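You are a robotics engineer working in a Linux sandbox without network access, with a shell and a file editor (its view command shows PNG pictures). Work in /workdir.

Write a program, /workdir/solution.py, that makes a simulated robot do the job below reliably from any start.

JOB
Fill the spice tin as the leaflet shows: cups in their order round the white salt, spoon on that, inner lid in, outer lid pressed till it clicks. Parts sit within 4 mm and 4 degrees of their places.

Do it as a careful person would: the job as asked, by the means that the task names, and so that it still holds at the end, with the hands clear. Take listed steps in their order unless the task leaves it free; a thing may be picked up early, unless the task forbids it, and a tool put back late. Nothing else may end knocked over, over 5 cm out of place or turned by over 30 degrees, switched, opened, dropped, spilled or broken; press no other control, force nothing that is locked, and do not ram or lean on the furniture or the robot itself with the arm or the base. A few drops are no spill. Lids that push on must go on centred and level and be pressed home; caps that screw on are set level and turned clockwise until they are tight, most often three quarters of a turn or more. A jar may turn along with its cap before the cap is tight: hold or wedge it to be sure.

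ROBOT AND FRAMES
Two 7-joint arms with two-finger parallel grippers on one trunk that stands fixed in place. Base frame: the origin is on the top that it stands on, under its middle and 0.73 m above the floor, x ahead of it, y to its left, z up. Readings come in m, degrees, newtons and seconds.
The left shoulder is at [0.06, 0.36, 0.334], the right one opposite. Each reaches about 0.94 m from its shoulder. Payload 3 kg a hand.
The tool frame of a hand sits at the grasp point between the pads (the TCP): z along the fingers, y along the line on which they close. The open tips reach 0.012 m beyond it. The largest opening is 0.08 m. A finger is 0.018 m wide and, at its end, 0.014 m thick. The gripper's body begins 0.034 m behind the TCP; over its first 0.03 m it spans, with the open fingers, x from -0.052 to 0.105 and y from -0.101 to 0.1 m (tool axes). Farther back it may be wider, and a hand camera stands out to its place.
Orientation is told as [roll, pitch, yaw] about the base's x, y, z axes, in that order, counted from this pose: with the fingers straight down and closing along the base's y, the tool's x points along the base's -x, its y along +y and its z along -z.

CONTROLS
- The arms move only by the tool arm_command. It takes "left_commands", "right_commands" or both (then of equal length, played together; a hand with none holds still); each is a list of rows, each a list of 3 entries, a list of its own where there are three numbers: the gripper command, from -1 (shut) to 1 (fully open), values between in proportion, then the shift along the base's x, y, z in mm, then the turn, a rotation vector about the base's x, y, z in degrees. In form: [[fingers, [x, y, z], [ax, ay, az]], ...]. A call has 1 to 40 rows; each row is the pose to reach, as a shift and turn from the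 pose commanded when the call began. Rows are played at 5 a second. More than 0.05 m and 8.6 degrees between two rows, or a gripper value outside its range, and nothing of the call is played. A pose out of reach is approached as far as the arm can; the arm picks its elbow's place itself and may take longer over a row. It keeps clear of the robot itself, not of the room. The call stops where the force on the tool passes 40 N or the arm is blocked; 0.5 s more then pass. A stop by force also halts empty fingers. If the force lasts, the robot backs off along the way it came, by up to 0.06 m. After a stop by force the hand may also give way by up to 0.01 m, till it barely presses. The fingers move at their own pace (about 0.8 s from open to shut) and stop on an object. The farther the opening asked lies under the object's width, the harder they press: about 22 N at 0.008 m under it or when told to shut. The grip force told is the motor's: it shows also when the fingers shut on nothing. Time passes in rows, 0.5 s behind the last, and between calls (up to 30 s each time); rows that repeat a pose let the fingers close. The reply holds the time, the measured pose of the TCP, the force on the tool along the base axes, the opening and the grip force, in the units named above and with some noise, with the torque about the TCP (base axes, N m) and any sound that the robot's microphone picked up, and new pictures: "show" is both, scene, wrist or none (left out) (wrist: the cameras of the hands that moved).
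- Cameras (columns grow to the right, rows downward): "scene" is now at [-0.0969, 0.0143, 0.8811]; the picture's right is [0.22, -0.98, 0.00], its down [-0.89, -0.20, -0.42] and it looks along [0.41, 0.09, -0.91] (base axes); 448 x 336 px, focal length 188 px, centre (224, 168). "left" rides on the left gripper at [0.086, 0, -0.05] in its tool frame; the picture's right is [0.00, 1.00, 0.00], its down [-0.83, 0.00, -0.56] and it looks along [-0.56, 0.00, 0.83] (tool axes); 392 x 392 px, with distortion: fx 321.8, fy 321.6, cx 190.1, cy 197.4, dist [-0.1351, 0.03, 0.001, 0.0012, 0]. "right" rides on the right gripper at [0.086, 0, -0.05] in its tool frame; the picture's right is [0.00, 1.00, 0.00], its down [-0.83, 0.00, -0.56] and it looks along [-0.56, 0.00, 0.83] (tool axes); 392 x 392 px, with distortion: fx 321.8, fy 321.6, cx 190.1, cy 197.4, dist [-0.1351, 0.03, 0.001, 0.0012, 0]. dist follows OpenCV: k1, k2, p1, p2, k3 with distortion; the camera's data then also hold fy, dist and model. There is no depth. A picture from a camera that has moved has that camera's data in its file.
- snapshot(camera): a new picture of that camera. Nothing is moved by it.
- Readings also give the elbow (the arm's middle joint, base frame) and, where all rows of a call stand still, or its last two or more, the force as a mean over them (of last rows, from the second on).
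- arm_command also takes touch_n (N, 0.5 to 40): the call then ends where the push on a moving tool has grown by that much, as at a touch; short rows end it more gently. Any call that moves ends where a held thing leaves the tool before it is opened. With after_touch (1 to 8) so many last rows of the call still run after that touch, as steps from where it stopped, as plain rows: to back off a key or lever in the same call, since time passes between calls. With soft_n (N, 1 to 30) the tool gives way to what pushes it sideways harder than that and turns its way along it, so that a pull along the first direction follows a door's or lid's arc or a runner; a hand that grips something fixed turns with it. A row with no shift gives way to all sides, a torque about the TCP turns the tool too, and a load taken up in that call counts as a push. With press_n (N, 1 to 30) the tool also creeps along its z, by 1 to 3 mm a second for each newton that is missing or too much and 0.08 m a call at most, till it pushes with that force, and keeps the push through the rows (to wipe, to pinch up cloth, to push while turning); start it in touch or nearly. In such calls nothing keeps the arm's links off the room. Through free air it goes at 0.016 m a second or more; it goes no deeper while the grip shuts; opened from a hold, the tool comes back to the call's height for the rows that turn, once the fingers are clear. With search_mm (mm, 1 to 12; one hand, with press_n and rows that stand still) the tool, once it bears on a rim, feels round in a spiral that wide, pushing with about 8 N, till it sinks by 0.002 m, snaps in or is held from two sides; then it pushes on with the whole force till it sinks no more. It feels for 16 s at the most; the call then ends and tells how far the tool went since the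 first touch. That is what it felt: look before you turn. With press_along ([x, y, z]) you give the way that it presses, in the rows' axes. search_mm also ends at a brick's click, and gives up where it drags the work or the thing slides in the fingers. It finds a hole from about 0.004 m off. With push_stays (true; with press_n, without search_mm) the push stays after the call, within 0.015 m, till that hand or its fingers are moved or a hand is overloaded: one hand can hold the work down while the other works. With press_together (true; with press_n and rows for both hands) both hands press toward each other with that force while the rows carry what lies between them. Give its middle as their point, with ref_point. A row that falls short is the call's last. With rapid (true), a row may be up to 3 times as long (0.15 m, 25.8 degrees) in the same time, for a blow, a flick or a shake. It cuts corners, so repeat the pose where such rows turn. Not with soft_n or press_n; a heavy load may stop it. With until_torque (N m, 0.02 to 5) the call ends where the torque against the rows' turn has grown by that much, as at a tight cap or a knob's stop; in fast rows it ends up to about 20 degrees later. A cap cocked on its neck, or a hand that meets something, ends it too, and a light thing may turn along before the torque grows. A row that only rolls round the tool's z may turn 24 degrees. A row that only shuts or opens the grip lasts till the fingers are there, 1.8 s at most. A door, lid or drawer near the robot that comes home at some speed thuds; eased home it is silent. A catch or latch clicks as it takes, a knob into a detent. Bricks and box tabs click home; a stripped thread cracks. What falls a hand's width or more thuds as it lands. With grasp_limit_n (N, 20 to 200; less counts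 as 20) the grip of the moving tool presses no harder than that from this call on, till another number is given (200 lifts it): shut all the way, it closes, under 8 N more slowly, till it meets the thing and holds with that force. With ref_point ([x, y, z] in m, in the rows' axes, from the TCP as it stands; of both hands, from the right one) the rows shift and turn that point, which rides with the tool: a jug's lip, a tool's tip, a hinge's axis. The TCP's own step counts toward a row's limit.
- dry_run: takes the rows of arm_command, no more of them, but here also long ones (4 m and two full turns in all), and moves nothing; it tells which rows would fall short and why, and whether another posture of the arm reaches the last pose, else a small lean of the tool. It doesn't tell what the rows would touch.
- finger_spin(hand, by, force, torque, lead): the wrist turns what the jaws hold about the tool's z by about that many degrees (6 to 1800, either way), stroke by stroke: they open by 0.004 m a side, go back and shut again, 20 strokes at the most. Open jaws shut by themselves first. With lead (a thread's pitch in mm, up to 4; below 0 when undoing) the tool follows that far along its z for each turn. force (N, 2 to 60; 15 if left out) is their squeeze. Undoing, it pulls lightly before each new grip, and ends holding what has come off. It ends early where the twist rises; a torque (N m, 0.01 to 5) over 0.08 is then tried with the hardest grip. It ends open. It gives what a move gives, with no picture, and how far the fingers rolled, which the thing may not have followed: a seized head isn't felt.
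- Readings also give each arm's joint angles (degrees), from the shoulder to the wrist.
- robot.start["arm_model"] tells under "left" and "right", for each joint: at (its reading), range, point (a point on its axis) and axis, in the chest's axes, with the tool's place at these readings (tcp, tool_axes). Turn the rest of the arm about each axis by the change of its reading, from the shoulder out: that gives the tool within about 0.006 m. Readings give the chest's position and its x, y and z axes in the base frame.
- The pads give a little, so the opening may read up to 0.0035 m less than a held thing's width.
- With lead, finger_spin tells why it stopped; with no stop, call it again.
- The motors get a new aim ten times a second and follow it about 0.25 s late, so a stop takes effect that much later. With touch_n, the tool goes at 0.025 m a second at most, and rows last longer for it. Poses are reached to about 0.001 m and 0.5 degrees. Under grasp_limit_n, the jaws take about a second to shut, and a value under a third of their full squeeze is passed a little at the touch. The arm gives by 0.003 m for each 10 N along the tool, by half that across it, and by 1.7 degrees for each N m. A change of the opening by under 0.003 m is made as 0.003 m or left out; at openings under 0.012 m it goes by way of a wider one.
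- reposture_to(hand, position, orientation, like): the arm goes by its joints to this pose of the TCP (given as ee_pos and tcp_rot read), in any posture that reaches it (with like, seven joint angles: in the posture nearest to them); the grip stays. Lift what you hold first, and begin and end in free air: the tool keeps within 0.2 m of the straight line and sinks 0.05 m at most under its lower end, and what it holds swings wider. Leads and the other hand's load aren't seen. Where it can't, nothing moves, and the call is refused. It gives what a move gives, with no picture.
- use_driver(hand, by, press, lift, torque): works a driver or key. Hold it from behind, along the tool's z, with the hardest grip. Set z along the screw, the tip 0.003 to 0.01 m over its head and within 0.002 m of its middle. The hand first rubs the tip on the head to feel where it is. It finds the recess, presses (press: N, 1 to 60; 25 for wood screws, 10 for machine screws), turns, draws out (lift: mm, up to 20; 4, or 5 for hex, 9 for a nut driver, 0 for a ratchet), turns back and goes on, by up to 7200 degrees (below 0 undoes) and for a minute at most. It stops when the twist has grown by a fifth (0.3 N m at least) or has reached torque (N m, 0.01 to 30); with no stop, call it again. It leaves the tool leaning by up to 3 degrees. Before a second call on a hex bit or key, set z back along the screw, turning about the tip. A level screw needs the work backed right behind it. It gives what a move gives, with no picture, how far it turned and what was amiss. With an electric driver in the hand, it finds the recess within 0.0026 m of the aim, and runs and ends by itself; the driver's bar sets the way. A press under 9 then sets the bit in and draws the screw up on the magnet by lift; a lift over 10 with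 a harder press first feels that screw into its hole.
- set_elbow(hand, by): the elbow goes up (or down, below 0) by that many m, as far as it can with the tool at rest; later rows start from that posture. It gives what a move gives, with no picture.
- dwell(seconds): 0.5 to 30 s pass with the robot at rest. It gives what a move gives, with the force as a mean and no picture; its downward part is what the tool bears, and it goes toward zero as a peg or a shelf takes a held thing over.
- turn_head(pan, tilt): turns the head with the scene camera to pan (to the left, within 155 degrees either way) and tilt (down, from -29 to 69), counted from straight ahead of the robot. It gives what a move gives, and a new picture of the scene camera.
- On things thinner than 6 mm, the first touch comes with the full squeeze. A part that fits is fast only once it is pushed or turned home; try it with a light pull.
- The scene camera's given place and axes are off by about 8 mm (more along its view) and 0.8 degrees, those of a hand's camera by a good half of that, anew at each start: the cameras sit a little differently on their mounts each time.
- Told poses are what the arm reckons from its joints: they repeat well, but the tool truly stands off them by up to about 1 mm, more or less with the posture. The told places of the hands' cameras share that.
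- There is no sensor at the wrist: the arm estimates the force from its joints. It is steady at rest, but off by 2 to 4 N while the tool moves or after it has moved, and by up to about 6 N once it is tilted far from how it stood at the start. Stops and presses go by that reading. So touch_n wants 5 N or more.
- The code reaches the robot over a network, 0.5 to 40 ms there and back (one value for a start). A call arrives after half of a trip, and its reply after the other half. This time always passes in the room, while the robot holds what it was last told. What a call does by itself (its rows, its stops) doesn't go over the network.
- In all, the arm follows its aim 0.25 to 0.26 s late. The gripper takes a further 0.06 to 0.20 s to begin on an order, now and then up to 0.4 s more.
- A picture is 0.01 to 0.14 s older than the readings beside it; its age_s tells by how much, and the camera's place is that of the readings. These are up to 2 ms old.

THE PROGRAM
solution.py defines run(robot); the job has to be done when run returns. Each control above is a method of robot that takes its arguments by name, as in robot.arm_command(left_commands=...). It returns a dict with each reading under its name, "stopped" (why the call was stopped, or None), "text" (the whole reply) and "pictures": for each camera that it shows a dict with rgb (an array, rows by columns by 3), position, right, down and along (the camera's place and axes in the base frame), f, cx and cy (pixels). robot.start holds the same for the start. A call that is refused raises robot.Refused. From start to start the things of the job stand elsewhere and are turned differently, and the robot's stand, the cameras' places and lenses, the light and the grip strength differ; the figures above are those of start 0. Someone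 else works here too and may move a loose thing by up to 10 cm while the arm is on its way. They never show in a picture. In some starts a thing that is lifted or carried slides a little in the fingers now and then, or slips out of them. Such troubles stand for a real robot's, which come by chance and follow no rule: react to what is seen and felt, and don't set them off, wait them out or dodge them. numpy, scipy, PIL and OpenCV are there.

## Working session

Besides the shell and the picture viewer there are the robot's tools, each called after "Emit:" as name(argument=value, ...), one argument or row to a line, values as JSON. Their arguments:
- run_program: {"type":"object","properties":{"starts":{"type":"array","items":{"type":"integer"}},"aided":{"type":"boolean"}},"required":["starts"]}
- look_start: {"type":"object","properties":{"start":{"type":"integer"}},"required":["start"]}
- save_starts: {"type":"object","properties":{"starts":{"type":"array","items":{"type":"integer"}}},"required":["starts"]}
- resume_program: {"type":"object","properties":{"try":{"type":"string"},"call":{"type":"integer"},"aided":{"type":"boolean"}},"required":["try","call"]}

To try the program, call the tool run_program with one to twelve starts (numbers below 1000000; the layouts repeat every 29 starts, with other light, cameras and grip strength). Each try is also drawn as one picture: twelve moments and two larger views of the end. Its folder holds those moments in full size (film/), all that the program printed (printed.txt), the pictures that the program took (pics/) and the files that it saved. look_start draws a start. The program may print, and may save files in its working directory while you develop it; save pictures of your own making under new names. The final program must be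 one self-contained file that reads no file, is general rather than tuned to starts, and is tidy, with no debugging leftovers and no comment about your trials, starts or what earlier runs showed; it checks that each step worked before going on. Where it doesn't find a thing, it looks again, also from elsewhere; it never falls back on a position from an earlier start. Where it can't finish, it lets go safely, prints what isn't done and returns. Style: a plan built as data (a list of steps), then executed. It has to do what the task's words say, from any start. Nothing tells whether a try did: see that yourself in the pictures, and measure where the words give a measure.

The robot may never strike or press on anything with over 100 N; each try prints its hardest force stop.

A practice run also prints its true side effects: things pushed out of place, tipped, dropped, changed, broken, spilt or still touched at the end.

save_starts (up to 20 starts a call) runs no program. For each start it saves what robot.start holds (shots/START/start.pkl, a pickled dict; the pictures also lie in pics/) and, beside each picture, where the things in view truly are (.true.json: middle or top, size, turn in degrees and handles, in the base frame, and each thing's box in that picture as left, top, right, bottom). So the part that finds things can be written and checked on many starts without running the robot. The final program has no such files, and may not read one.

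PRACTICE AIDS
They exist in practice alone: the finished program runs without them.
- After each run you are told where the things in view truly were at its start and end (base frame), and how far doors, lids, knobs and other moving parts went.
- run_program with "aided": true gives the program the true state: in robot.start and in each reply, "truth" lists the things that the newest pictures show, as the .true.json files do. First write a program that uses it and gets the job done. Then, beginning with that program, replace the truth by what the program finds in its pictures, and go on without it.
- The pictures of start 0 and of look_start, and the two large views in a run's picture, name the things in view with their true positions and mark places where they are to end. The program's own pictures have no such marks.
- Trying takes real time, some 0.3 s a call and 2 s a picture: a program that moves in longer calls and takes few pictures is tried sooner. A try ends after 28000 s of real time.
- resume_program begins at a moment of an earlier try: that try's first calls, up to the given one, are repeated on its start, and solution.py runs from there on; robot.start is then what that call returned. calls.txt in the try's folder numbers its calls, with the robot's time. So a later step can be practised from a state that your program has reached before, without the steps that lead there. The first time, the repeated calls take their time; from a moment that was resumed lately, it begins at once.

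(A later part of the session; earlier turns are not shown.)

```bash
cd /workdir; cat solution.py | sed -n 480,900p
```

```text
        self.arm = arm
        self.told_pos = np.array(picture["position"], float)
        self.told_axes = np.array([picture[key] for key in ("right", "down", "along")], float).T
        self.focal = np.array([picture["f"], picture.get("fy", picture["f"])])
        self.middle = np.array([picture["cx"], picture["cy"]])
        self.dist = np.array(picture.get("dist", np.zeros(5)), float)
        rgb = cv2.GaussianBlur(picture["rgb"].astype(np.float32), (0, 0), 0.6)
        red, green, blue = np.moveaxis(rgb, -1, 0)
        self.teal = (green > 1.22 * red + 2) & (blue > 1.08 * red) & (blue < 1.35 * green)
        self.paint(rgb * (TEAL / np.median(rgb[self.teal], axis=0)) if self.teal.mean() > 0.02 else rgb)
        self.clear = np.ones(rgb.shape[:2], np.uint8)
        if arm:
            self.hide_fingers(arm)

    def paint(self, rgb):
        slope = np.tensordot([1j, 1], np.gradient(np.log(rgb + 12), axis=(0, 1)), 1)
        doubled = (slope * slope).sum(-1)
        self.rgb = rgb
        self.slopes = np.dstack([doubled.real, doubled.imag, (np.abs(slope) ** 2).sum(-1)]).astype(np.float32)

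    def hide_fingers(self, arm):
        for side in (-1, 1):
            for inner, outer, low, high in ((-0.002, 0.018, 0.015, -0.014), (0.002, 0.034, -0.008, -0.036)):
                corners = [(x, side * (arm.opening / 2 + y), z)
                           for x in (-0.012, 0.012) for y in (inner, outer) for z in (low, high)]
                pixels = self.pixels(arm.pose.pos + corners @ arm.pose.axes.T)
                cv2.fillConvexPoly(self.clear, cv2.convexHull(np.clip(pixels, -500, 900).astype(np.int32)), 0)

    def into(self, tin):
        """The same view, of only what shows through the tin's opening."""
        view = copy(self)
        opening = tin.top + 0.98 * (tin.rim() - tin.top)
        view.clear = self.clear & cv2.fillConvexPoly(0 * self.clear, self.pixels(opening).round().astype(np.int32), 1)
        return view

    def wood(self):
        """The same view, with warm colours white and all others dark."""
        view, (red, _, blue) = copy(self), np.moveaxis(self.rgb, -1, 0)
        view.paint(np.dstack([300 * np.clip((red - blue) / (red + blue + 10), 0.1, 0.3)] * 3))
        return view

    def pixels(self, points):
        """Where points show, given how the camera sits on its mount."""
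        mount = self.arm.mount if self.arm else np.zeros(6)
        local = (points - self.told_pos - self.told_axes @ mount[:3]) @ (self.told_axes @ turn(mount[3:]))
        x, y = (np.clip(local[..., k] / np.maximum(local[..., 2], 1e-3), -1.6, 1.6) for k in (0, 1))
        k1, k2, p1, p2, k3 = self.dist
        r2 = x * x + y * y
        radial = 1 + r2 * (k1 + r2 * (k2 + r2 * k3))
        bent = (x * radial + 2 * p1 * x * y + p2 * (r2 + 2 * x * x),
                y * radial + 2 * p2 * x * y + p1 * (r2 + 2 * y * y))
        return np.stack(bent, -1) * self.focal + self.middle - 0.5

    def read(self, pixels, image):
        """An image's values at a two-dimensional array of pixels, and which of these are in sight."""
        pixels = pixels.astype(np.float32)
        return (cv2.remap(image.astype(np.float32), pixels, None, cv2.INTER_LINEAR),
                cv2.remap(self.clear, pixels, None, cv2.INTER_NEAREST) > 0)

    def edges(self, blur):
        """At each pixel, how clear an edge is near, as a vector at twice the angle of its normal."""
        slopes = cv2.GaussianBlur(self.slopes, (0, 0), blur)
        return slopes[..., :2] / (slopes[..., 2:] + 0.004)

    def grain(self, point):
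        """The length that one pixel covers at a point."""
        return np.linalg.norm(point - self.told_pos) / self.focal[0]


def match(views, rim, shifts, slack):
    """How well the edges in the views follow a rim at each of its shifts: 1 at best."""
    total, count = np.zeros((2, len(shifts)))
    for view in views:
        middles = rim.mean(0) + shifts
        near = np.flatnonzero((np.abs(view.pixels(middles) - view.middle) < 1.15 * view.middle).all(-1))
        if len(near):
            edges = view.edges(slack / view.grain(middles[near].mean(0)))
            for part in np.array_split(near, len(near) // 4000 + 1):
                pixels = view.pixels(shifts[part, None] + rim)
                edge, seen = view.read(pixels, edges)
                along = (np.roll(pixels, 1, 1) - np.roll(pixels, -1, 1)) @ [1, 1j]
                total[part] -= ((edge @ [1, 1j] * along.conj() / (along + 1e-9)).real * seen).sum(1)
                count[part] += seen.sum(1)
    return total / np.maximum(count, 0.7 * len(rim))


def search(views, guesses, shifts, slack=0.0012):
    """Tries guesses of a thing's pose, level ones by preference, at each shift of a grid.

    Returns the local bests as (score, thing), the best first.
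    """
    scores = np.array([match(views, guess.rim()[::3], shifts.reshape(-1, 3), slack) - 0.15 * np.hypot(*guess.axis[:2])
                       for guess in guesses]).reshape(-1, *shifts.shape[:2])
    best = scores.max(0)
    tops = np.argwhere((best == maximum_filter(best, 9)) & (best > 0.1))
    found = [(best[i, j], guesses[scores[:, i, j].argmax()].shifted(shifts[i, j])) for i, j in tops]
    return sorted(found, key=lambda entry: -entry[0])


def trace(view, thing, band):
    """Follows the outermost clear edge in a band round a thing's rim.

    Returns a function that tells by how many pixels that edge misses the rim of the thing in another pose.
    """
    pixels = view.pixels(thing.rim())
    along = np.roll(pixels, -1, 0) - np.roll(pixels, 1, 0)
    normals = along[:, ::-1] * [-1, 1] / (np.linalg.norm(along, axis=1, keepdims=True) + 1e-9)
    reach = int(4 * max(band / view.grain(thing.top), 1.5)) + 4
    offsets = np.arange(reach, -reach - 1, -1) / 4
    colours, seen = view.read(pixels[:, None] + offsets[:, None] * normals[:, None], view.rgb)
    slope = 4 * np.linalg.norm(gaussian_filter1d(colours, 1.5, axis=1, order=1, mode="nearest"), axis=-1)
    inner, least = slope[:, 1:-1], np.maximum(4, 0.3 * slope.max(1, keepdims=True))
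    crest = (inner > slope[:, :-2]) & (inner >= slope[:, 2:]) & (inner > least)
    kept = seen.all(1) & crest.any(1)
    edge = (pixels + offsets[1 + crest.argmax(1), None] * normals)[kept]
    return lambda other: ((edge - view.pixels(other.rim()[kept])) * normals[kept]).sum(1)


def fit(views, thing, freedom, bands=(0.003, 0.002, 0.0012, 0.001)):
    """Fits a thing's rim to the edges by the motions that it is free to make, and counts the rim points on them."""
    for band in bands:
        traces = [trace(view, thing, band) for view in views]

        def misses(v):
            moved = thing.moved(v[1:] @ freedom)
            return np.concatenate([miss(moved) - v[0] for miss in traces] + [3 * v[:1], 0.1 * v[1:]])

        best = least_squares(misses, np.zeros(1 + len(freedom)), loss="cauchy", f_scale=0.6)
        thing = thing.moved(best.x[1:] @ freedom)
    return thing, (np.abs(best.fun[:-len(best.x)]) < 0.9).sum() / len(thing.shape.rim)


def refine(views, guesses, possible=lambda thing: True):
    """The thing as it shows near the guess that fits best, or None."""
    shifts = grid(0, 0.012, 0.012, 0.001)
    fits = [fit(views, near, near.freedom()) for guess in guesses
            for score, near in search(views, [guess], shifts, 0.0008)[:1] if score > 0.35 and possible(near)]
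    thing, share = max(fits, key=lambda entry: entry[1], default=(None, 0))
    return thing if share > 0.3 else None


def calibrate(arm, views, tin):
    """Solves for the camera's seat on its mount from views of the tin's rim. Returns the tin, or None."""
    traces = []
    for view in views:
        guesses = [tin.shifted(rise * UP) for rise in np.arange(-0.018, 0.019, 0.003)]
        for _, guess in search([view], guesses, grid(0, 0.024, 0.024, 0.002), 0.0015)[:1]:
            seen, share = fit([view], guess, FLOAT)
            if share > 0.45:
                traces.append(trace(view, seen, 0.0015))
    if len(traces) < 4:
        return None

    def misses(v):
        arm.mount = v[:6] * [0.001, 0.001, 0.001, 1, 1, 1]
        moved = tin.moved(v[6:8] @ SLIDE)
        return np.concatenate([miss(moved) - v[8] for miss in traces] + [v[:3] / 4, v[3:6] / 0.3, 3 * v[8:]])

    before = arm.mount
    best = least_squares(misses, least_squares(misses, np.zeros(9)).x, loss="cauchy", f_scale=0.8)
    if np.median(np.abs(misses(best.x))) < 1.2:
        return tin.moved(best.x[6:8] @ SLIDE)
    arm.mount = before
    return None


def slide_of(view, spoon):
    """How far the held spoon, which lies along y, seems to have slid lengthwise in the fingers."""
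    view = view.wood()
    view.clear = np.ones_like(view.clear)
    for _, seen in search([view], [spoon], grid(0, 0.002, 0.009, 0.0005), 0.0005)[:1]:
        return (seen.top - spoon.top) * [0, 1, 0]
    return np.zeros(3)


def spice_misses(views, cup, names):
    """How unlike each of these spices the inside of a cup looks."""
    points = cup.top + np.multiply.outer([0.5, 0.6, 0.7], cup.rim()[::4] - cup.top)
    samples = np.vstack([rgb[seen] for rgb, seen in (view.read(view.pixels(points), view.rgb) for view in views)])
    rgb = np.median(samples, axis=0) if len(samples) else TEAL
    tint, brightness = (rgb[:2] + 3) / (rgb.sum() + 9), max(rgb.sum() / TEAL.sum(), 0.25)
    colours = np.array([SPICE_COLOURS[name] for name in names])
    spread = 0.9 + 2 * np.linalg.norm(colours[:, :2] - 1 / 3, axis=1)  # Cameras differ most in strong colours.
    return np.hypot(np.linalg.norm(tint - colours[:, :2], axis=1) / spread, 0.05 * np.log(brightness / colours[:, 2]))


# ---------------------------------------------------------------- the table

class Table:
    """Where the things are, as far as that is known."""

    def __init__(self):
        self.board, self.tin = Thing("board", BOARD), Thing("tin", TIN)
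        self.cups = [Thing(name, CUP) for name in CUP_BEARINGS]
        self.salt = self.cups[0]
        self.spoon, self.rest = Thing("spoon", SPOON), Thing("spoon rest", REST)
        self.inner_lid, self.outer_lid = Thing("inner lid", INNER_LID), Thing("outer lid", OUTER_LID)
        self.parts = self.cups + [self.spoon, self.inner_lid, self.outer_lid]
        self.corrections = Counter()
        self.mishaps = []

    def place_of(self, part):
        place = self.tin.top + (part.shape.seat - TIN.height) * UP
        slot = CUP_BEARINGS.get(part.name)
        return place if slot is None else place + CUP_CIRCLE * heading(slot)

    def in_tin(self, part):
        return part.top is not None and self.tin.top is not None and gap(part.top, self.tin.top) < 0.075

    def in_place(self, part):
        if not self.in_tin(part):
            return False
        miss = part.top - self.place_of(part)
        turned = abs(wrap(part.yaw - SPOON_BEARING)) if part.shape is SPOON else 0
        most_off, most_turned = TOLERANCES[min(self.corrections[part], len(TOLERANCES) - 1)]
        return max(np.hypot(*miss[:2]), abs(miss[2])) < most_off and turned < most_turned and not part.leans()

    def spoon_on_salt(self):
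        return (self.in_tin(self.spoon) and self.in_tin(self.salt)
                and gap(self.spoon.top, self.salt.top) < 0.012 and self.spoon.top[2] < self.salt.top[2])

    def perched(self, part):
        return part.top is not None and part.top[2] > BOARD_TOP + part.shape.seat + 0.009

    def blocked(self, part):
        """Whether another cup stands in a cup's place."""
        return part.shape is CUP and any(gap(cup.top, self.place_of(part)) < 0.053
                                         for cup in self.cups if cup is not part and self.in_tin(cup))

    def move_tin(self, seen):
        """Takes over a new sighting of the tin; what is in it goes along."""
        for part in filter(self.in_tin, self.parts):
            part.top = part.top + seen.top - self.tin.top
        self.tin.adopt(seen)

    def things(self, but=None):
        """The things that may be in the way of handling a part."""
        things = self.parts + [self.tin]
        if but is None or but.shape is not SPOON or but.top[2] < BOARD_TOP + SPOON.height + REST.height / 2:
            things.append(self.rest)
        return [thing for thing in things if thing.top is not None and (but is None or thing.name != but.name)]

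    def room(self, poses, tips, part=None):
        """The least distance to anything but the part from the hand, with these further points, at these poses."""
        points = np.vstack([pose.pos + np.vstack([HAND_POINTS, tips]) @ pose.axes.T for pose in poses])
        lowest = min((pose.pos + HAND_POINTS @ pose.axes.T)[:, 2].min() for pose in poses)
        x, y, z = (points - at_height(self.board.top, 0)).T
        leaflet = np.maximum((z - LEAFLET_SLOPE * (x - BOARD_HALF[0])) / np.hypot(1, LEAFLET_SLOPE),
                             np.abs(y) - LEAFLET_HALF_WIDTH)
        fixed = [leaflet.min(), SIDE_WALL + y.min(), 0.008 + lowest - BOARD_TOP]
        return min(fixed + [thing.distance(points).min() for thing in self.things(part)])

    def inset(self, points):
        """How far each point lies inside the board's edge."""
        return (BOARD_HALF - np.abs((points - self.board.top) @ self.board.frame())[..., :2]).min(-1)

    def floored(self, points):
        """Points brought to the height of what a small thing would stand on there."""
        in_tin = np.linalg.norm((points - self.tin.top)[..., :2], axis=-1) < 0.075
        floors = BOARD_TOP * (self.inset(points) > -0.009) + (CUP.seat - CUP.height) * in_tin
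        return points * [1, 1, 0] + floors[..., None] * UP

    def stances(self, part):
        """The ways in which a part may stand about where it is: on the board, on the table or over the edge."""
        borne = self.inset(part.top + part.span() * spokes(48)) > -0.005
        ways = part.stances(BOARD_TOP) + part.stances(0) * (not borne.all())
        if 0 < borne.mean() < 1:
            slope = np.degrees(np.arctan2(BOARD_TOP, part.span() * (1 + max(0, np.cos(np.pi * borne.mean())))))
            for angle in (slope, min(1.4 * slope, 26)) if part.shape is CUP else (slope,):
                axis = turn(lean_towards(bearing(-spokes(48)[borne].mean(0)), angle)) @ UP
                ways.append(Thing(part.name, part.shape, part.rise(axis) * UP, axis))
        return [way.shifted(at_height(part.top, 0)) for way in ways]

    def can_stand(self, part):
        """Whether a part neither sinks into the board nor floats beside it."""
        inset, heights = self.inset(part.foot()), part.foot()[:, 2]
        sinks = ((inset > 0.005) & (heights < BOARD_TOP - 0.003)).any()
        return not sinks and (heights.min() < 0.002 or (inset > -0.005).mean() >= 0.5)

    def spots(self, step):
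        """A grid over the board and the table round it, up to the leaflet."""
        return grid(at_height(self.board.top, 0) - [0.04, 0, 0], BOARD_HALF[0] + 0.05, BOARD_HALF[1] + 0.11, step)

    # Finding the things in pictures

    def find_board(self, views):
        """Finds the board where a rectangle of its size covers the most teal; tells whether there is such a place."""
        points = grid(np.array([0.35, 0, BOARD_TOP]), 0.4, 0.75, 0.005)
        teal = np.zeros(points.shape[:2])
        for view in views:
            teal = np.maximum(teal, np.multiply(*view.read(view.pixels(points), view.teal)))
        size = tuple(int(side) + 1 for side in BOARD_HALF[::-1] / 0.0025)
        cover = cv2.blur(teal, size, borderType=cv2.BORDER_CONSTANT)
        if cover.max() < 0.3:
            return False
        guess = Thing("board", BOARD, points[cover > 0.997 * cover.max()].mean(0))
        self.board.adopt(fit(views, guess, SPIN, (0.015, 0.008, 0.004))[0])
        return True

    def find_tin(self, views):
        """The tin's rough place. Under its outer lid it shows as that."""
        guesses = self.tin.stances(BOARD_TOP) + self.outer_lid.stances(BOARD_TOP + OUTER_LID.seat - OUTER_LID.height)
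        for score, seen in search(views, guesses, self.spots(0.003), 0.002)[:1]:
            if score > 0.5:
                return Thing("tin", TIN, at_height(seen.top, BOARD_TOP + TIN.height))
        raise Trouble("the tin was not found")

    def find_lid(self, lid, views):
        """Looks for a lid that lies flat or over the board's edge, then for one that leans on something."""
        seat = BOARD_TOP + lid.shape.seat - lid.shape.height
        flat = lid.stances(BOARD_TOP) + lid.stances(0, (0, 6)) + lid.stances(seat)
        leaning = [guess for floor in (BOARD_TOP, BOARD_TOP + CUP.seat, self.tin.top[2])
                   for guess in lid.stances(floor, (0, 8, 16, 25, 35))]
        rival = self.outer_lid.top if lid is self.inner_lid else None
        for guesses in (flat, leaning):
            for score, guess in search(views, guesses, self.spots(0.003), 0.0015):
                mistaken = (gap(guess.top, self.tin.top) < 0.05 and guess.top[2] < self.place_of(lid)[2] - 0.003
                            or rival is not None and gap(guess.top, rival) < 0.03)
                seen = self.sight(views, guess) if score > 0.5 and not mistaken else None
                if seen:
                    return seen
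        return None

    def find_fallen(self, views):
        """Looks round the places of mishaps for missing cups that are tipped or stand on other things."""
        guesses = [guess for floor in (BOARD_TOP, BOARD_TOP + CUP.seat)
                   for guess in Thing("cup", CUP).stances(floor, (0, 22, 44))]
        for spot in self.mishaps[-2:] if any(cup.top is None for cup in self.cups) else []:
            for _, guess in search(views, guesses, grid(at_height(spot, 0), 0.12, 0.12, 0.003), 0.0015)[:10]:
                seen, share = fit(views, guess, TUMBLE, (0.004, 0.003, 0.002, 0.0012, 0.001))
                misses = spice_misses(views, seen, CUP_BEARINGS)
                clear = (share > 1.5 and gap(seen.top, guess.top) < 0.015 and misses.min() < 0.045
                         and match(views, seen.rim(), np.zeros((1, 3)), 0.001)[0] > 0.68)
                cup = self.cups[misses.argmin()]
                if clear and cup.top is None and (tilt(seen.axis) > 25 or self.perched(seen)):
                    cup.adopt(seen)

    def find_cups(self, views, inside):
        """Finds the missing cups round the tin and in it, and tells them apart by their spices."""
        found = []
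        for pictures, spots, shape, least in ((views, self.spots(0.0025), CUP, 0.45),
                                              (inside, grid(self.tin.top, 0.065, 0.065, 0.002), MOUTH, 0.55)):
            bests = search(pictures, Thing("cup", shape).stances(0, (0, 22)), self.floored(spots))
            found += [(score, cup, pictures) for score, cup in bests
                      if score > least and (gap(cup.top, self.tin.top) < 0.1) == (pictures is inside)]
        missing = [cup for cup in self.cups if cup.top is None]
        known, seen, costs = [cup for cup in self.cups if cup not in missing], [], []
        for score, cup, pictures in sorted(found, key=lambda entry: -entry[0]):
            misses = spice_misses(pictures, cup, [other.name for other in missing])
            if misses.min() < 0.06 and all(gap(cup.top, other.top) > 0.045 for other in known + seen):
                seen.append(self.sight(pictures, cup) or cup)
                costs.append(misses + 0.15 * (1 - score))
        not_found = np.full((len(missing), len(missing)), 0.13)
        for cup, pick in zip(missing, linear_sum_assignment(np.vstack([*costs, not_found]).T)[1]):
            cup.adopt(seen[pick] if pick < len(seen) else None)

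    def find_spoon(self, views, inside):
        """Looks for round bowls, and among them for the one with a handle: first by its colour, then by any edges."""
        guesses = [Thing("spoon", SPOON, -BOWL_OFFSET * heading(yaw), UP, yaw) for yaw in range(0, 360, 8)]
        places = []
        for pictures, spots, floors in ((views, self.spots(0.002), (0, REST.height)),
                                        (inside, grid(self.tin.top, 0.08, 0.08, 0.001), (0.02, CUP.height))):
            ways = [way for floor in floors for way in Thing("bowl", BOWL).stances(floor)]
            bowls = [bowl.top for _, bowl in search(pictures, ways, self.floored(spots))[:60]]
            places += [(pictures, np.array([bowls]))] if bowls else []
        for tint in (View.wood, copy):
            found = [(score, guess, pictures) for pictures, bowls in places
                     for score, guess in search(list(map(tint, pictures)), guesses, bowls)[:1] if score > 0.55]
            if found:
                _, guess, pictures = max(found, key=lambda entry: entry[0])
                return self.sight(pictures, guess)
        return None

    def recognise(self, views, inside):
        """Looks for the parts that are missing. Inside: the views that look into the tin."""
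        for lid in (self.outer_lid, self.inner_lid):
            if lid.top is None:
                lid.adopt(self.find_lid(lid, views))
        if any(cup.top is None for cup in self.cups):
            self.find_cups(views, inside)
        if self.spoon.top is None:
            self.spoon.adopt(self.find_spoon(views, inside))
            if self.rest.top is None and self.spoon.top is not None and not self.in_tin(self.spoon):
                self.rest.adopt(self.spoon.shifted(-SPOON.height * UP))

    def sight(self, views, part):
        """The part as the views show it near where it should be, or None."""
        if self.in_tin(part) and part.top[2] < self.tin.top[2]:
            views = [view.into(self.tin) for view in views]
        if part.shape is SPOON:
            guesses = [part.moved(turned * SPIN[2]) for turned in range(-12, 13, 4)]
            return refine([view.wood() for view in views], guesses) or refine(views, guesses)
        if self.in_tin(part):
            return refine(views, [Thing(part.name, MOUTH, part.top, part.axis) if part.shape is CUP else part])
        if tilt(part.axis) > 7.5 and self.inset(part.top) > 0.01 or part.foot()[:, 2].min() > 0.02:
            return refine(views, self.stances(part) + [part])
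        return refine(views, self.stances(part), self.can_stand)

    def tin_stands(self, view):
        """Whether the tin and the cups in it show where they should."""
        shifts = grid(0, 0.012, 0.012, 0.001).reshape(-1, 3)
        rims = [self.tin.rim(), self.tin.top + TIN_FLOOR] + [cup.rim() for cup in self.cups if self.in_place(cup)]
        scores = sum(match([view], rim[::3], shifts, 0.0008) for rim in rims)
        return scores.max() > 0.42 and np.linalg.norm(shifts[scores.argmax()]) < 0.0055


# ---------------------------------------------------------------- the job

# Rough grip: for setting a part out first. Inspected: the parts that a look into the tin checks after each move.
Step = namedtuple("Step", "name parts grip rough_grip inspected press")
Move = namedtuple("Move", "arm grip yaw lean")
Hold = namedtuple("Hold", "part grip origin seen_at")


class Job:
    """The two arms at work on the table."""

    def __init__(self, robot):
        self.robot, self.table = robot, Table()
        self.left, self.right = self.arms = Arm(robot, "left"), Arm(robot, "right")
        self.busy = self.left
```

```bash
cd /workdir; cat solution.py | sed -n 886,1330p
```

```text
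# ---------------------------------------------------------------- the job

# Rough grip: for setting a part out first. Inspected: the parts that a look into the tin checks after each move.
Step = namedtuple("Step", "name parts grip rough_grip inspected press")
Move = namedtuple("Move", "arm grip yaw lean")
Hold = namedtuple("Hold", "part grip origin seen_at")


class Job:
    """The two arms at work on the table."""

    def __init__(self, robot):
        self.robot, self.table = robot, Table()
        self.left, self.right = self.arms = Arm(robot, "left"), Arm(robot, "right")
        self.busy = self.left
        self.tours = cycle(TOUR_SHIFTS)
        self.surveyed = False
        self.measured_by = None
        self.already_set_out = []
        self.clicked = False

    def done(self, part):
        return self.table.in_place(part) and (self.clicked or part is not self.table.outer_lid)

    # Looking round

    def park(self, arm):
        board = self.table.board.top
        beside = -0.36 if board is None else min(-0.36, board[1] - 0.43)
        park = Pose([0.3, 0.7, 0.24], 45) if arm is self.left else Pose([0.62, beside, 0.29])
        if gap(arm.aim.pos, park.pos) > 0.01:
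            arm.travel(park)

    def use(self, arm):
        self.park(self.right if arm is self.left else self.left)
        self.busy = arm
        return arm

    def find_board(self):
        for arm in self.arms:
            self.park(arm)
        views = [View(self.robot.snapshot(camera="scene")["pictures"]["scene"])]
        for pan in (0, -35, 35):
            if self.table.find_board(views):
                return
            views.append(View(self.robot.turn_head(pan=pan, tilt=60)["pictures"]["scene"]))
        raise Trouble("the board was not found")

    def measure_tin(self, arm, tin):
        """Finds the tin's exact place as this arm reckons it, and how the arm's camera sits; returns the views."""
        self.use(arm).stand_over(tin.top)
        poses = []
        for swing, distance, lean, aside in TIN_VIEWS:
            yaw = arm.outward(tin.top) + swing
            poses.append(Pose(tin.top + aside * heading(yaw + 90), yaw, lean_towards(yaw, lean)).backed(distance))
        views = list(arm.tour(poses))
        seen = calibrate(arm, views, tin)
        if seen:
            self.table.move_tin(seen)
        elif self.table.tin.top is None or not arm.mount.any():
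            raise Trouble("the tin's rim was not seen well enough")
        self.measured_by = arm
        return views

    def look_into_tin(self, arm):
        """A view from straight above the tin."""
        top = self.table.tin.top
        poses = [Pose(top + 0.11 * UP + 0.035 * heading(yaw), yaw, lean_towards(yaw, 34))
                 for yaw in arm.outward(top) + np.array([0, -45, 45])]
        for view in arm.tour(pose for pose in poses if self.table.room([pose], finger_points(0.08)) > 0.01):
            return view
        raise Trouble("there is no way to look into the tin")

    def survey(self, step):
        """Finds the tin and the parts of this and later steps; for what it misses, it looks again from elsewhere."""
        table = self.table
        if table.board.top is None:
            self.find_board()
        for part in table.parts:
            if part in step.parts + step.inspected or not self.done(part):
                part.adopt(None)
        for _ in TOUR_SHIFTS:
            arm, middle = self.use(self.left), table.board.top * [0, 1, 0] + next(self.tours)
            views = list(arm.tour(Pose(middle + spot, yaw, lean_towards(yaw, lean)) for spot, yaw, lean in TOUR))
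            table.find_board(views)
            close = [*self.measure_tin(arm, table.find_tin(views)), self.look_into_tin(arm)]
            table.find_board(views)
            table.find_fallen(views + close)
            table.recognise(views, [close[-1].into(table.tin)])
            if all(part.top is not None for part in table.parts):
                break
        self.surveyed, self.already_set_out = True, []

    def inspect(self, arm, parts):
        """Finds anew those of the parts that are in the tin, measured from its rim in the same view."""
        table, known, parts = self.table, copy(self.table.tin), list(filter(self.table.in_tin, parts))
        view = self.look_into_tin(arm)
        seen = refine([view], [known])
        if seen is None or gap(seen.top, known.top) > 0.004:
            raise Trouble("the tin has moved")
        table.move_tin(seen)
        for part in parts:
            part.adopt(None)
        table.recognise([], [view.into(seen)])
        if gap(seen.top, known.top) < 0.0012:
            table.move_tin(known)
        for part in parts:
            if part.top is None:
                raise Trouble(f"the {part.name} is not to be seen in the tin")

    def check_tin(self, arm):
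        """Checks by a look from where the hand stands that the tin is where it was; returns that view."""
        view = arm.look()
        if not self.table.tin_stands(view):
            raise Trouble("the tin has moved")
        return view

    def confirm(self, arm, part):
        """Corrects a part's place by a look from where the hand stands."""
        known = copy(part)
        part.adopt(self.table.sight([arm.look()], known))
        if part.top is None:
            raise Trouble(f"the {part.name} is not where it was")
        if np.linalg.norm(part.top - known.top) > 0.007 or part.leans() != known.leans():
            raise Rethink(f"the {part.name} lies otherwise than it seemed")

    # Choosing a move

    def moves(self, arm, part, grip, margin):
        """The ways to take a part that keep a margin to other things, the plainest first."""
        table, found = self.table, []
        outward = arm.outward(part.top)
        fingers = NO_POINTS if table.in_tin(part) else finger_points(max(grip.approach, grip.size[1]))
        yaws = outward + np.arange(-90, 91, 15) if grip.yaw is None else part.yaw + grip.yaw + np.array([0, 180])
        if part.shape is CUP and table.in_tin(part) and gap(part.top, table.tin.top) > 0.025:
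            yaws = bearing(part.top - table.tin.top) + np.array([0, 180])
        for yaw in wrap(yaws, outward):
            for lean in grip.leans:
                pose = grasp_pose(part, grip, yaw, lean)
                if not arm.suits(pose):
                    continue
                hover = pose.backed(HOVER)
                room = table.room([pose, pose.backed(HOVER / 2), hover, arm.gate(hover, TRAVEL_HEIGHT)], fingers, part)
                if room >= margin:
                    ease = 600 * min(room, 0.02) + 800 * min(arm.reach(pose.wrist()), 0.305)
                    cost = np.linalg.norm(pose.lean) + 0.08 * abs(yaw - outward) - ease
                    found.append((cost, Move(arm, grip, yaw, lean)))
        return [move for _, move in sorted(found, key=lambda entry: entry[0])]

    def choose(self, arm, part, grip, margin, goal_for):
        """The first move that the arm can make, with reach to spare if that can be, and the pose that it ends in."""
        choice = None, None
        for move in self.moves(arm, part, grip, margin)[:16]:
            pose = grasp_pose(part, *move[1:])
            goal = goal_for(pose)
            if goal is None:
                continue
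            self.use(arm).stand_over(part.top)
            if arm.can_carry(pose, goal, 0.014):
                return move, goal
            if choice[0] is None and arm.can_carry(pose, goal, 0.006):
                choice = move, goal
        return choice

    def tin_goal(self, arm, part, pose):
        """The tool pose that sets a part, held at a pose, in its place."""
        place = self.table.place_of(part)
        outward = arm.outward(place)
        slot = CUP_BEARINGS.get(part.name)
        if part.shape is SPOON:
            swings = [wrap(SPOON_BEARING - part.yaw + pose.yaw, outward) - pose.yaw]
            lead = SPOON_LEAD * gap(part.top, pose.pos) * heading(SPOON_BEARING)
            place = at_height((place + self.table.salt.top) / 2 + lead, place[2])
        elif slot is not None:
            swings = outward - pose.yaw + np.array(sorted(wrap(np.array([0, 180]) + slot - outward), key=abs))
        else:
            swings = outward - pose.yaw + np.array([0, -40, 40, -80, 80])
        goals = (carried(pose, part, place, swing) for swing in swings)
        return next((goal for goal in goals if arm.suits(goal) and self.table.room([goal], NO_POINTS, part) > 0), None)

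    def free_goal(self, arm, step, part, margin, pose):
        """The tool pose that sets a part down on the board, at a spot from which it can go into the tin."""
        table, found = self.table, []
        others = [thing for thing in table.things() if thing is not part]
        for spot in grid(table.board.top, *(BOARD_HALF - part.span() - 0.02), 0.028).reshape(-1, 3):
            place = at_height(spot, BOARD_TOP + part.shape.height)
            free = min(gap(place, thing.top) - thing.span() for thing in others) - part.span()
            if free < 0.02 or not 0.34 < arm.reach(place) < 0.6 or spot[0] > table.board.top[0] + 0.1:
                continue
            for swing in arm.outward(place) - pose.yaw + np.array([0, -45, 45, -85, 85]):
                goal = carried(pose, part, place, swing)
                if all(map(arm.suits, (goal, goal.backed(HOVER), arm.gate(pose.blend(goal, 0.5), 0)))):
                    room = table.room([goal, goal.backed(HOVER / 2)], finger_points(step.rough_grip.approach), part)
                    if room >= margin:
                        effort = 0.02 * gap(place, part.top) + 0.00003 * abs(swing)
                        score = min(room, 0.02) + 0.3 * min(free, 0.06) - effort
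                        found.append((score, goal, Thing(part.name, part.shape, place, UP, part.yaw + swing)))
        for _, goal, moved in sorted(found, key=lambda entry: -entry[0])[:60]:
            if any(self.tin_goal(hand, moved, grasp_pose(moved, step.grip, move.yaw, move.lean))
                   for hand in self.arms for move in self.moves(hand, moved, step.grip, 0.004)):
                return goal
        return None

    # Taking and setting down

    def take(self, part, move):
        """Goes down to a part, looking on the way, and grips it. A cup in the tin shows too poorly for that look."""
        arm, grip, in_tin = move.arm, move.grip, self.table.in_tin(part)
        hidden = in_tin and part.shape is CUP
        self.table.corrections[part] += in_tin
        if self.measured_by is not arm:
            self.measure_tin(arm, self.table.tin)
            arm.stand_over(part.top)
        arm.width = min(grip.approach, grip.release) if in_tin else grip.approach
        arm.travel(grasp_pose(part, *move[1:]).backed(HOVER))
        if hidden:
            self.check_tin(arm)
        for distance, stride in ((max(0.04, 0.7 * part.span()), 0.005), (0, 0.002)):
            if not hidden:
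                self.confirm(arm, part)
            pose = grasp_pose(part, *move[1:]).backed(distance)
            targets = arm.nudges(pose) if in_tin and not distance else [pose]
            if not any(arm.approach(target, stride) for target in targets):
                raise Trouble(f"the hand did not get to the {part.name}")
        arm.set_jaws(grip.hold)
        centred = pose.axes[:, :2] if grip.hold > grip.approach else pose.axes[:, 1:2]
        part.top = part.top + centred @ centred.T @ (arm.pose.pos - pose.pos)
        arm.held = Hold(part, grip, pose, arm.pose)
        self.check_hold(arm)

    def lift(self, arm):
        """Lifts the held part; one that lies under the pedestal's bulge is drawn out first."""
        part = arm.held.part
        pull = arm.pushed_out(part.top, PEDESTAL_ROOM + part.span()) - part.top
        origin = arm.held.origin.shifted(pull)
        arm.held = arm.held._replace(origin=origin)
        if pull.any():
            arm.play(arm.path([arm.aim.shifted(0.003 * UP), origin.shifted(0.003 * UP)], 0.004, 2))
        arm.rise(arm.aim.shifted(0.015 * UP), origin.lifted())
        self.check_hold(arm)

    def check_hold(self, arm):
        """Checks that the part is still in the fingers, and moves it along with them."""
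        part, before = arm.held.part, arm.held.seen_at
        if not arm.holds():
            raise Trouble(f"the {part.name} is not in the fingers")
        change = arm.pose.rot @ before.rot.T
        part.top, part.axis = arm.pose.pos + change @ (part.top - before.pos), change @ part.axis
        part.yaw = bearing(change @ heading(part.yaw))
        arm.held = arm.held._replace(seen_at=arm.pose)

    def carry(self, arm, goal):
        """Carries the held part to a pose, no higher than it has to go."""
        part = arm.held.part
        tips = np.vstack([finger_points(arm.opening), (part.foot() - arm.pose.pos) @ arm.pose.axes])
        for height in np.linspace(0.07, TRAVEL_HEIGHT, 11):
            route = arm.route(arm.aim, goal, height)
            if self.table.room(arm.path(route[:2], 0.02, 10)[1:], tips, part) > 0.008 + 0.15 * part.span():
                break
        arm.move(*route)
        self.check_hold(arm)

    def set_down(self, arm, goal):
        """Lowers the held part till it rests; tells how far above the goal that is."""
        if arm.approach(goal.shifted(0.005 * UP)):
            arm.feel(goal.shifted(-0.006 * UP), 0.001)
        self.check_hold(arm)
        return arm.pose.pos[2] - goal.pos[2]

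    def press_home(self, arm, snaps):
        """Presses the held lid down till more snaps than these have been heard."""
        for force in (12, 20, 30):
            arm.press(force)
            self.check_hold(arm)
            self.clicked = arm.snaps > snaps
            if self.clicked:
                return
        raise Trouble("the outer lid did not click")

    def let_go(self, arm):
        """Frees the part and rises. Shut jaws open only a little, or they might take a cup from inside."""
        arm.set_jaws(min(arm.held.grip.release, arm.opening + 0.014))
        arm.held = None
        clear = arm.aim.shifted(0.012 * UP)
        arm.play(arm.path([clear], 0.004, 2))
        arm.rise(clear, clear.backed(HOVER - 0.012))

    def set_out(self, arm, step, part, margin):
        """Moves a part to a free spot on the board; tells whether there was a way to."""
        grip = step.grip if self.table.in_tin(part) else step.rough_grip
        move, goal = self.choose(arm, part, grip, margin, lambda pose: self.free_goal(arm, step, part, margin, pose))
        if move is None:
            return False
        pose = grasp_pose(part, *move[1:])
        place = goal.pos + goal.rot @ pose.rot.T @ (part.top - pose.pos)
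        self.take(part, move)
        self.lift(arm)
        goal = carried(arm.pose, part, place, goal.yaw - arm.pose.yaw)
        self.carry(arm, goal.shifted(0.03 * UP))
        if self.set_down(arm, goal) > 0.02:
            raise Trouble(f"something is in the way of the {part.name}")
        self.let_go(arm)
        part.top, part.axis = place, UP
        self.already_set_out.append(part)
        self.confirm(arm, part)
        return True

    def put_in(self, arm, step, part):
        """Takes a part and sets it in its place; tells whether there was a way to."""
        table = self.table
        move, goal = self.choose(arm, part, step.grip, 0.0015, lambda pose: self.tin_goal(arm, part, pose))
        if move is None:
            return False
        self.take(part, move)
        self.lift(arm)
        place, snaps = table.place_of(part), arm.snaps
        self.carry(arm, goal.shifted((table.tin.top[2] + 0.016 + part.shape.height - place[2]) * UP))
        if step.inspected:
            view = self.check_tin(arm)
            if part is table.spoon:
                part.top = part.top + slide_of(view, part) / 2  # Only half, as a slide up or down looks the same.
        goal = self.tin_goal(arm, part, arm.pose)
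        if goal is None:
            raise Trouble(f"the {part.name} lies askew in the fingers")
        off_wall = 0.04 * (table.tin.top - place)
        arm.move(goal.at(at_height(goal.pos + off_wall, arm.aim.pos[2])))
        if not any(self.set_down(arm, target) < 0.0035 for target in arm.nudges(goal)):
            raise Trouble(f"the {part.name} does not go down into its place")
        if step.press:
            self.press_home(arm, snaps)
        self.let_go(arm)
        part.top, part.axis = place, UP
        if step.inspected:
            self.inspect(arm, step.inspected)
        else:
            self.confirm(arm, part)
            part.top = place
        return True

    def trim(self, arm, step):
        """Brings the salt and the spoon on it into place by turning and shifting the cup; tells whether that can be."""
        table, salt, spoon = self.table, self.table.salt, self.table.spoon
        swing = np.clip(wrap(SPOON_BEARING - spoon.yaw), -90, 90)
        offset = turn(swing * UP) @ at_height(spoon.top - salt.top, 0)
        if np.linalg.norm(offset) > 0.005 and abs(swing) < 2 and table.in_place(salt) and table.corrections[spoon] % 2:
            return False
        place = table.place_of(salt) - min(0.4, 0.0027 / np.linalg.norm(offset)) * offset
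        move, _ = self.choose(arm, salt, OVER_SPOON, 0.0015, lambda pose: carried(pose, salt, place, swing))
        if move is None:
            return False
        table.corrections[spoon] += 1
        self.take(salt, move)
        goal = carried(arm.pose, salt, place, swing)
        arm.move(arm.aim.shifted(0.004 * UP))
        self.set_down(arm, goal)
        self.let_go(arm)
        self.inspect(arm, step.inspected)
        return True

    def advance(self, step):
        """Moves the first part that has a clear way: with the left arm and with ample room, if that can be.

        A part goes to a free spot first if it leans, can't be taken from above, or is in the tin out of turn.
        """
        table = self.table
        undone = sorted((part for part in step.parts if not self.done(part)), key=table.perched, reverse=True)
        for arm, margin, part in product(self.arms, (0.012, 0.003), undone):
            if part.top is None or table.blocked(part) and not table.in_tin(part):
                continue
            if part in (table.salt, table.spoon) and table.spoon_on_salt() and self.trim(arm, step):
                return
            ready = not part.leans() and not table.blocked(part)
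            if ready and self.put_in(arm, step, part):
                return
            helps = not ready or step.rough_grip is not step.grip and part not in self.already_set_out
            if helps and self.set_out(arm, step, part, margin):
                return
        raise Trouble(f"the {undone[0].name} " + ("was not found" if undone[0].top is None else "is out of reach"))

    def make_safe(self):
        """Puts back what is still held, and takes the hand up."""
        arm = self.busy
        if arm.held or arm.pose.pos[2] < 0.11:
            self.table.mishaps.append(arm.pose.pos)
        if arm.held:
            part, origin = arm.held.part, arm.held.origin
            if arm.holds() and gap(arm.pose.pos, origin.pos) > 0.01:
                with self.reporting():
                    arm.move(*arm.route(arm.aim, origin.lifted()))
                    arm.feel(origin.shifted(0.01 * UP), 0.005)
            if arm.holds():
                arm.feel(arm.aim.at(at_height(arm.aim.pos, 0.012)))
            part.adopt(None)
            self.let_go(arm)
        elif arm.aim.pos[2] < 0.15:
            arm.rise(arm.aim.backed(0.012), arm.aim.backed(HOVER / 2))
        arm.untwist()

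    @contextmanager
    def reporting(self):
        """Tells of a trouble and goes on; after it, the table has to be looked over again."""
        try:
            yield
        except (Trouble, self.robot.Refused) as trouble:
            print("Trouble:", trouble)
            self.surveyed = self.surveyed and isinstance(trouble, Rethink)

    def pending(self, plan):
        return next((step for step in plan if not all(map(self.done, step.parts))), None)

    def execute(self, plan):
        """Works at the first step that is not done and checked, till there is none or it makes no more headway."""
        step, parts, tries = plan[0], self.table.parts, Counter()
        while step and max(tries.values(), default=0) < TRIES_PER_PART:
            tries[sum(map(self.done, parts))] += 1
            with self.reporting():
                if not self.surveyed or any(part.top is None for part in parts):
                    self.survey(step)
                if step is self.pending(plan):
                    self.advance(step)
                step = self.pending(plan)
                continue
            with self.reporting():
                self.make_safe()


def build_plan(table):
    """The steps in their order. Within a step, a part that has no clear way waits for the others."""
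    contents = table.cups + [table.spoon]
    return [Step("cups", table.cups, INSIDE_CUP, ROUND_CUP, inspected=contents, press=False),
            Step("spoon", [table.spoon], SPOON_HANDLE, SPOON_ENDS, inspected=contents, press=False),
            Step("inner lid", [table.inner_lid], INNER_KNOB, INNER_KNOB, inspected=[], press=False),
            Step("outer lid", [table.outer_lid], OUTER_KNOB, OUTER_KNOB, inspected=[], press=True)]


def run(robot):
    job = Job(robot)
    job.execute(build_plan(job.table))
    for arm in job.arms:
        with job.reporting():
            job.park(arm)
    undone = [part.name for part in job.table.parts if not job.done(part)]
    print("Not done: " + ", ".join(undone) if undone else "The tin is filled and closed.")
```

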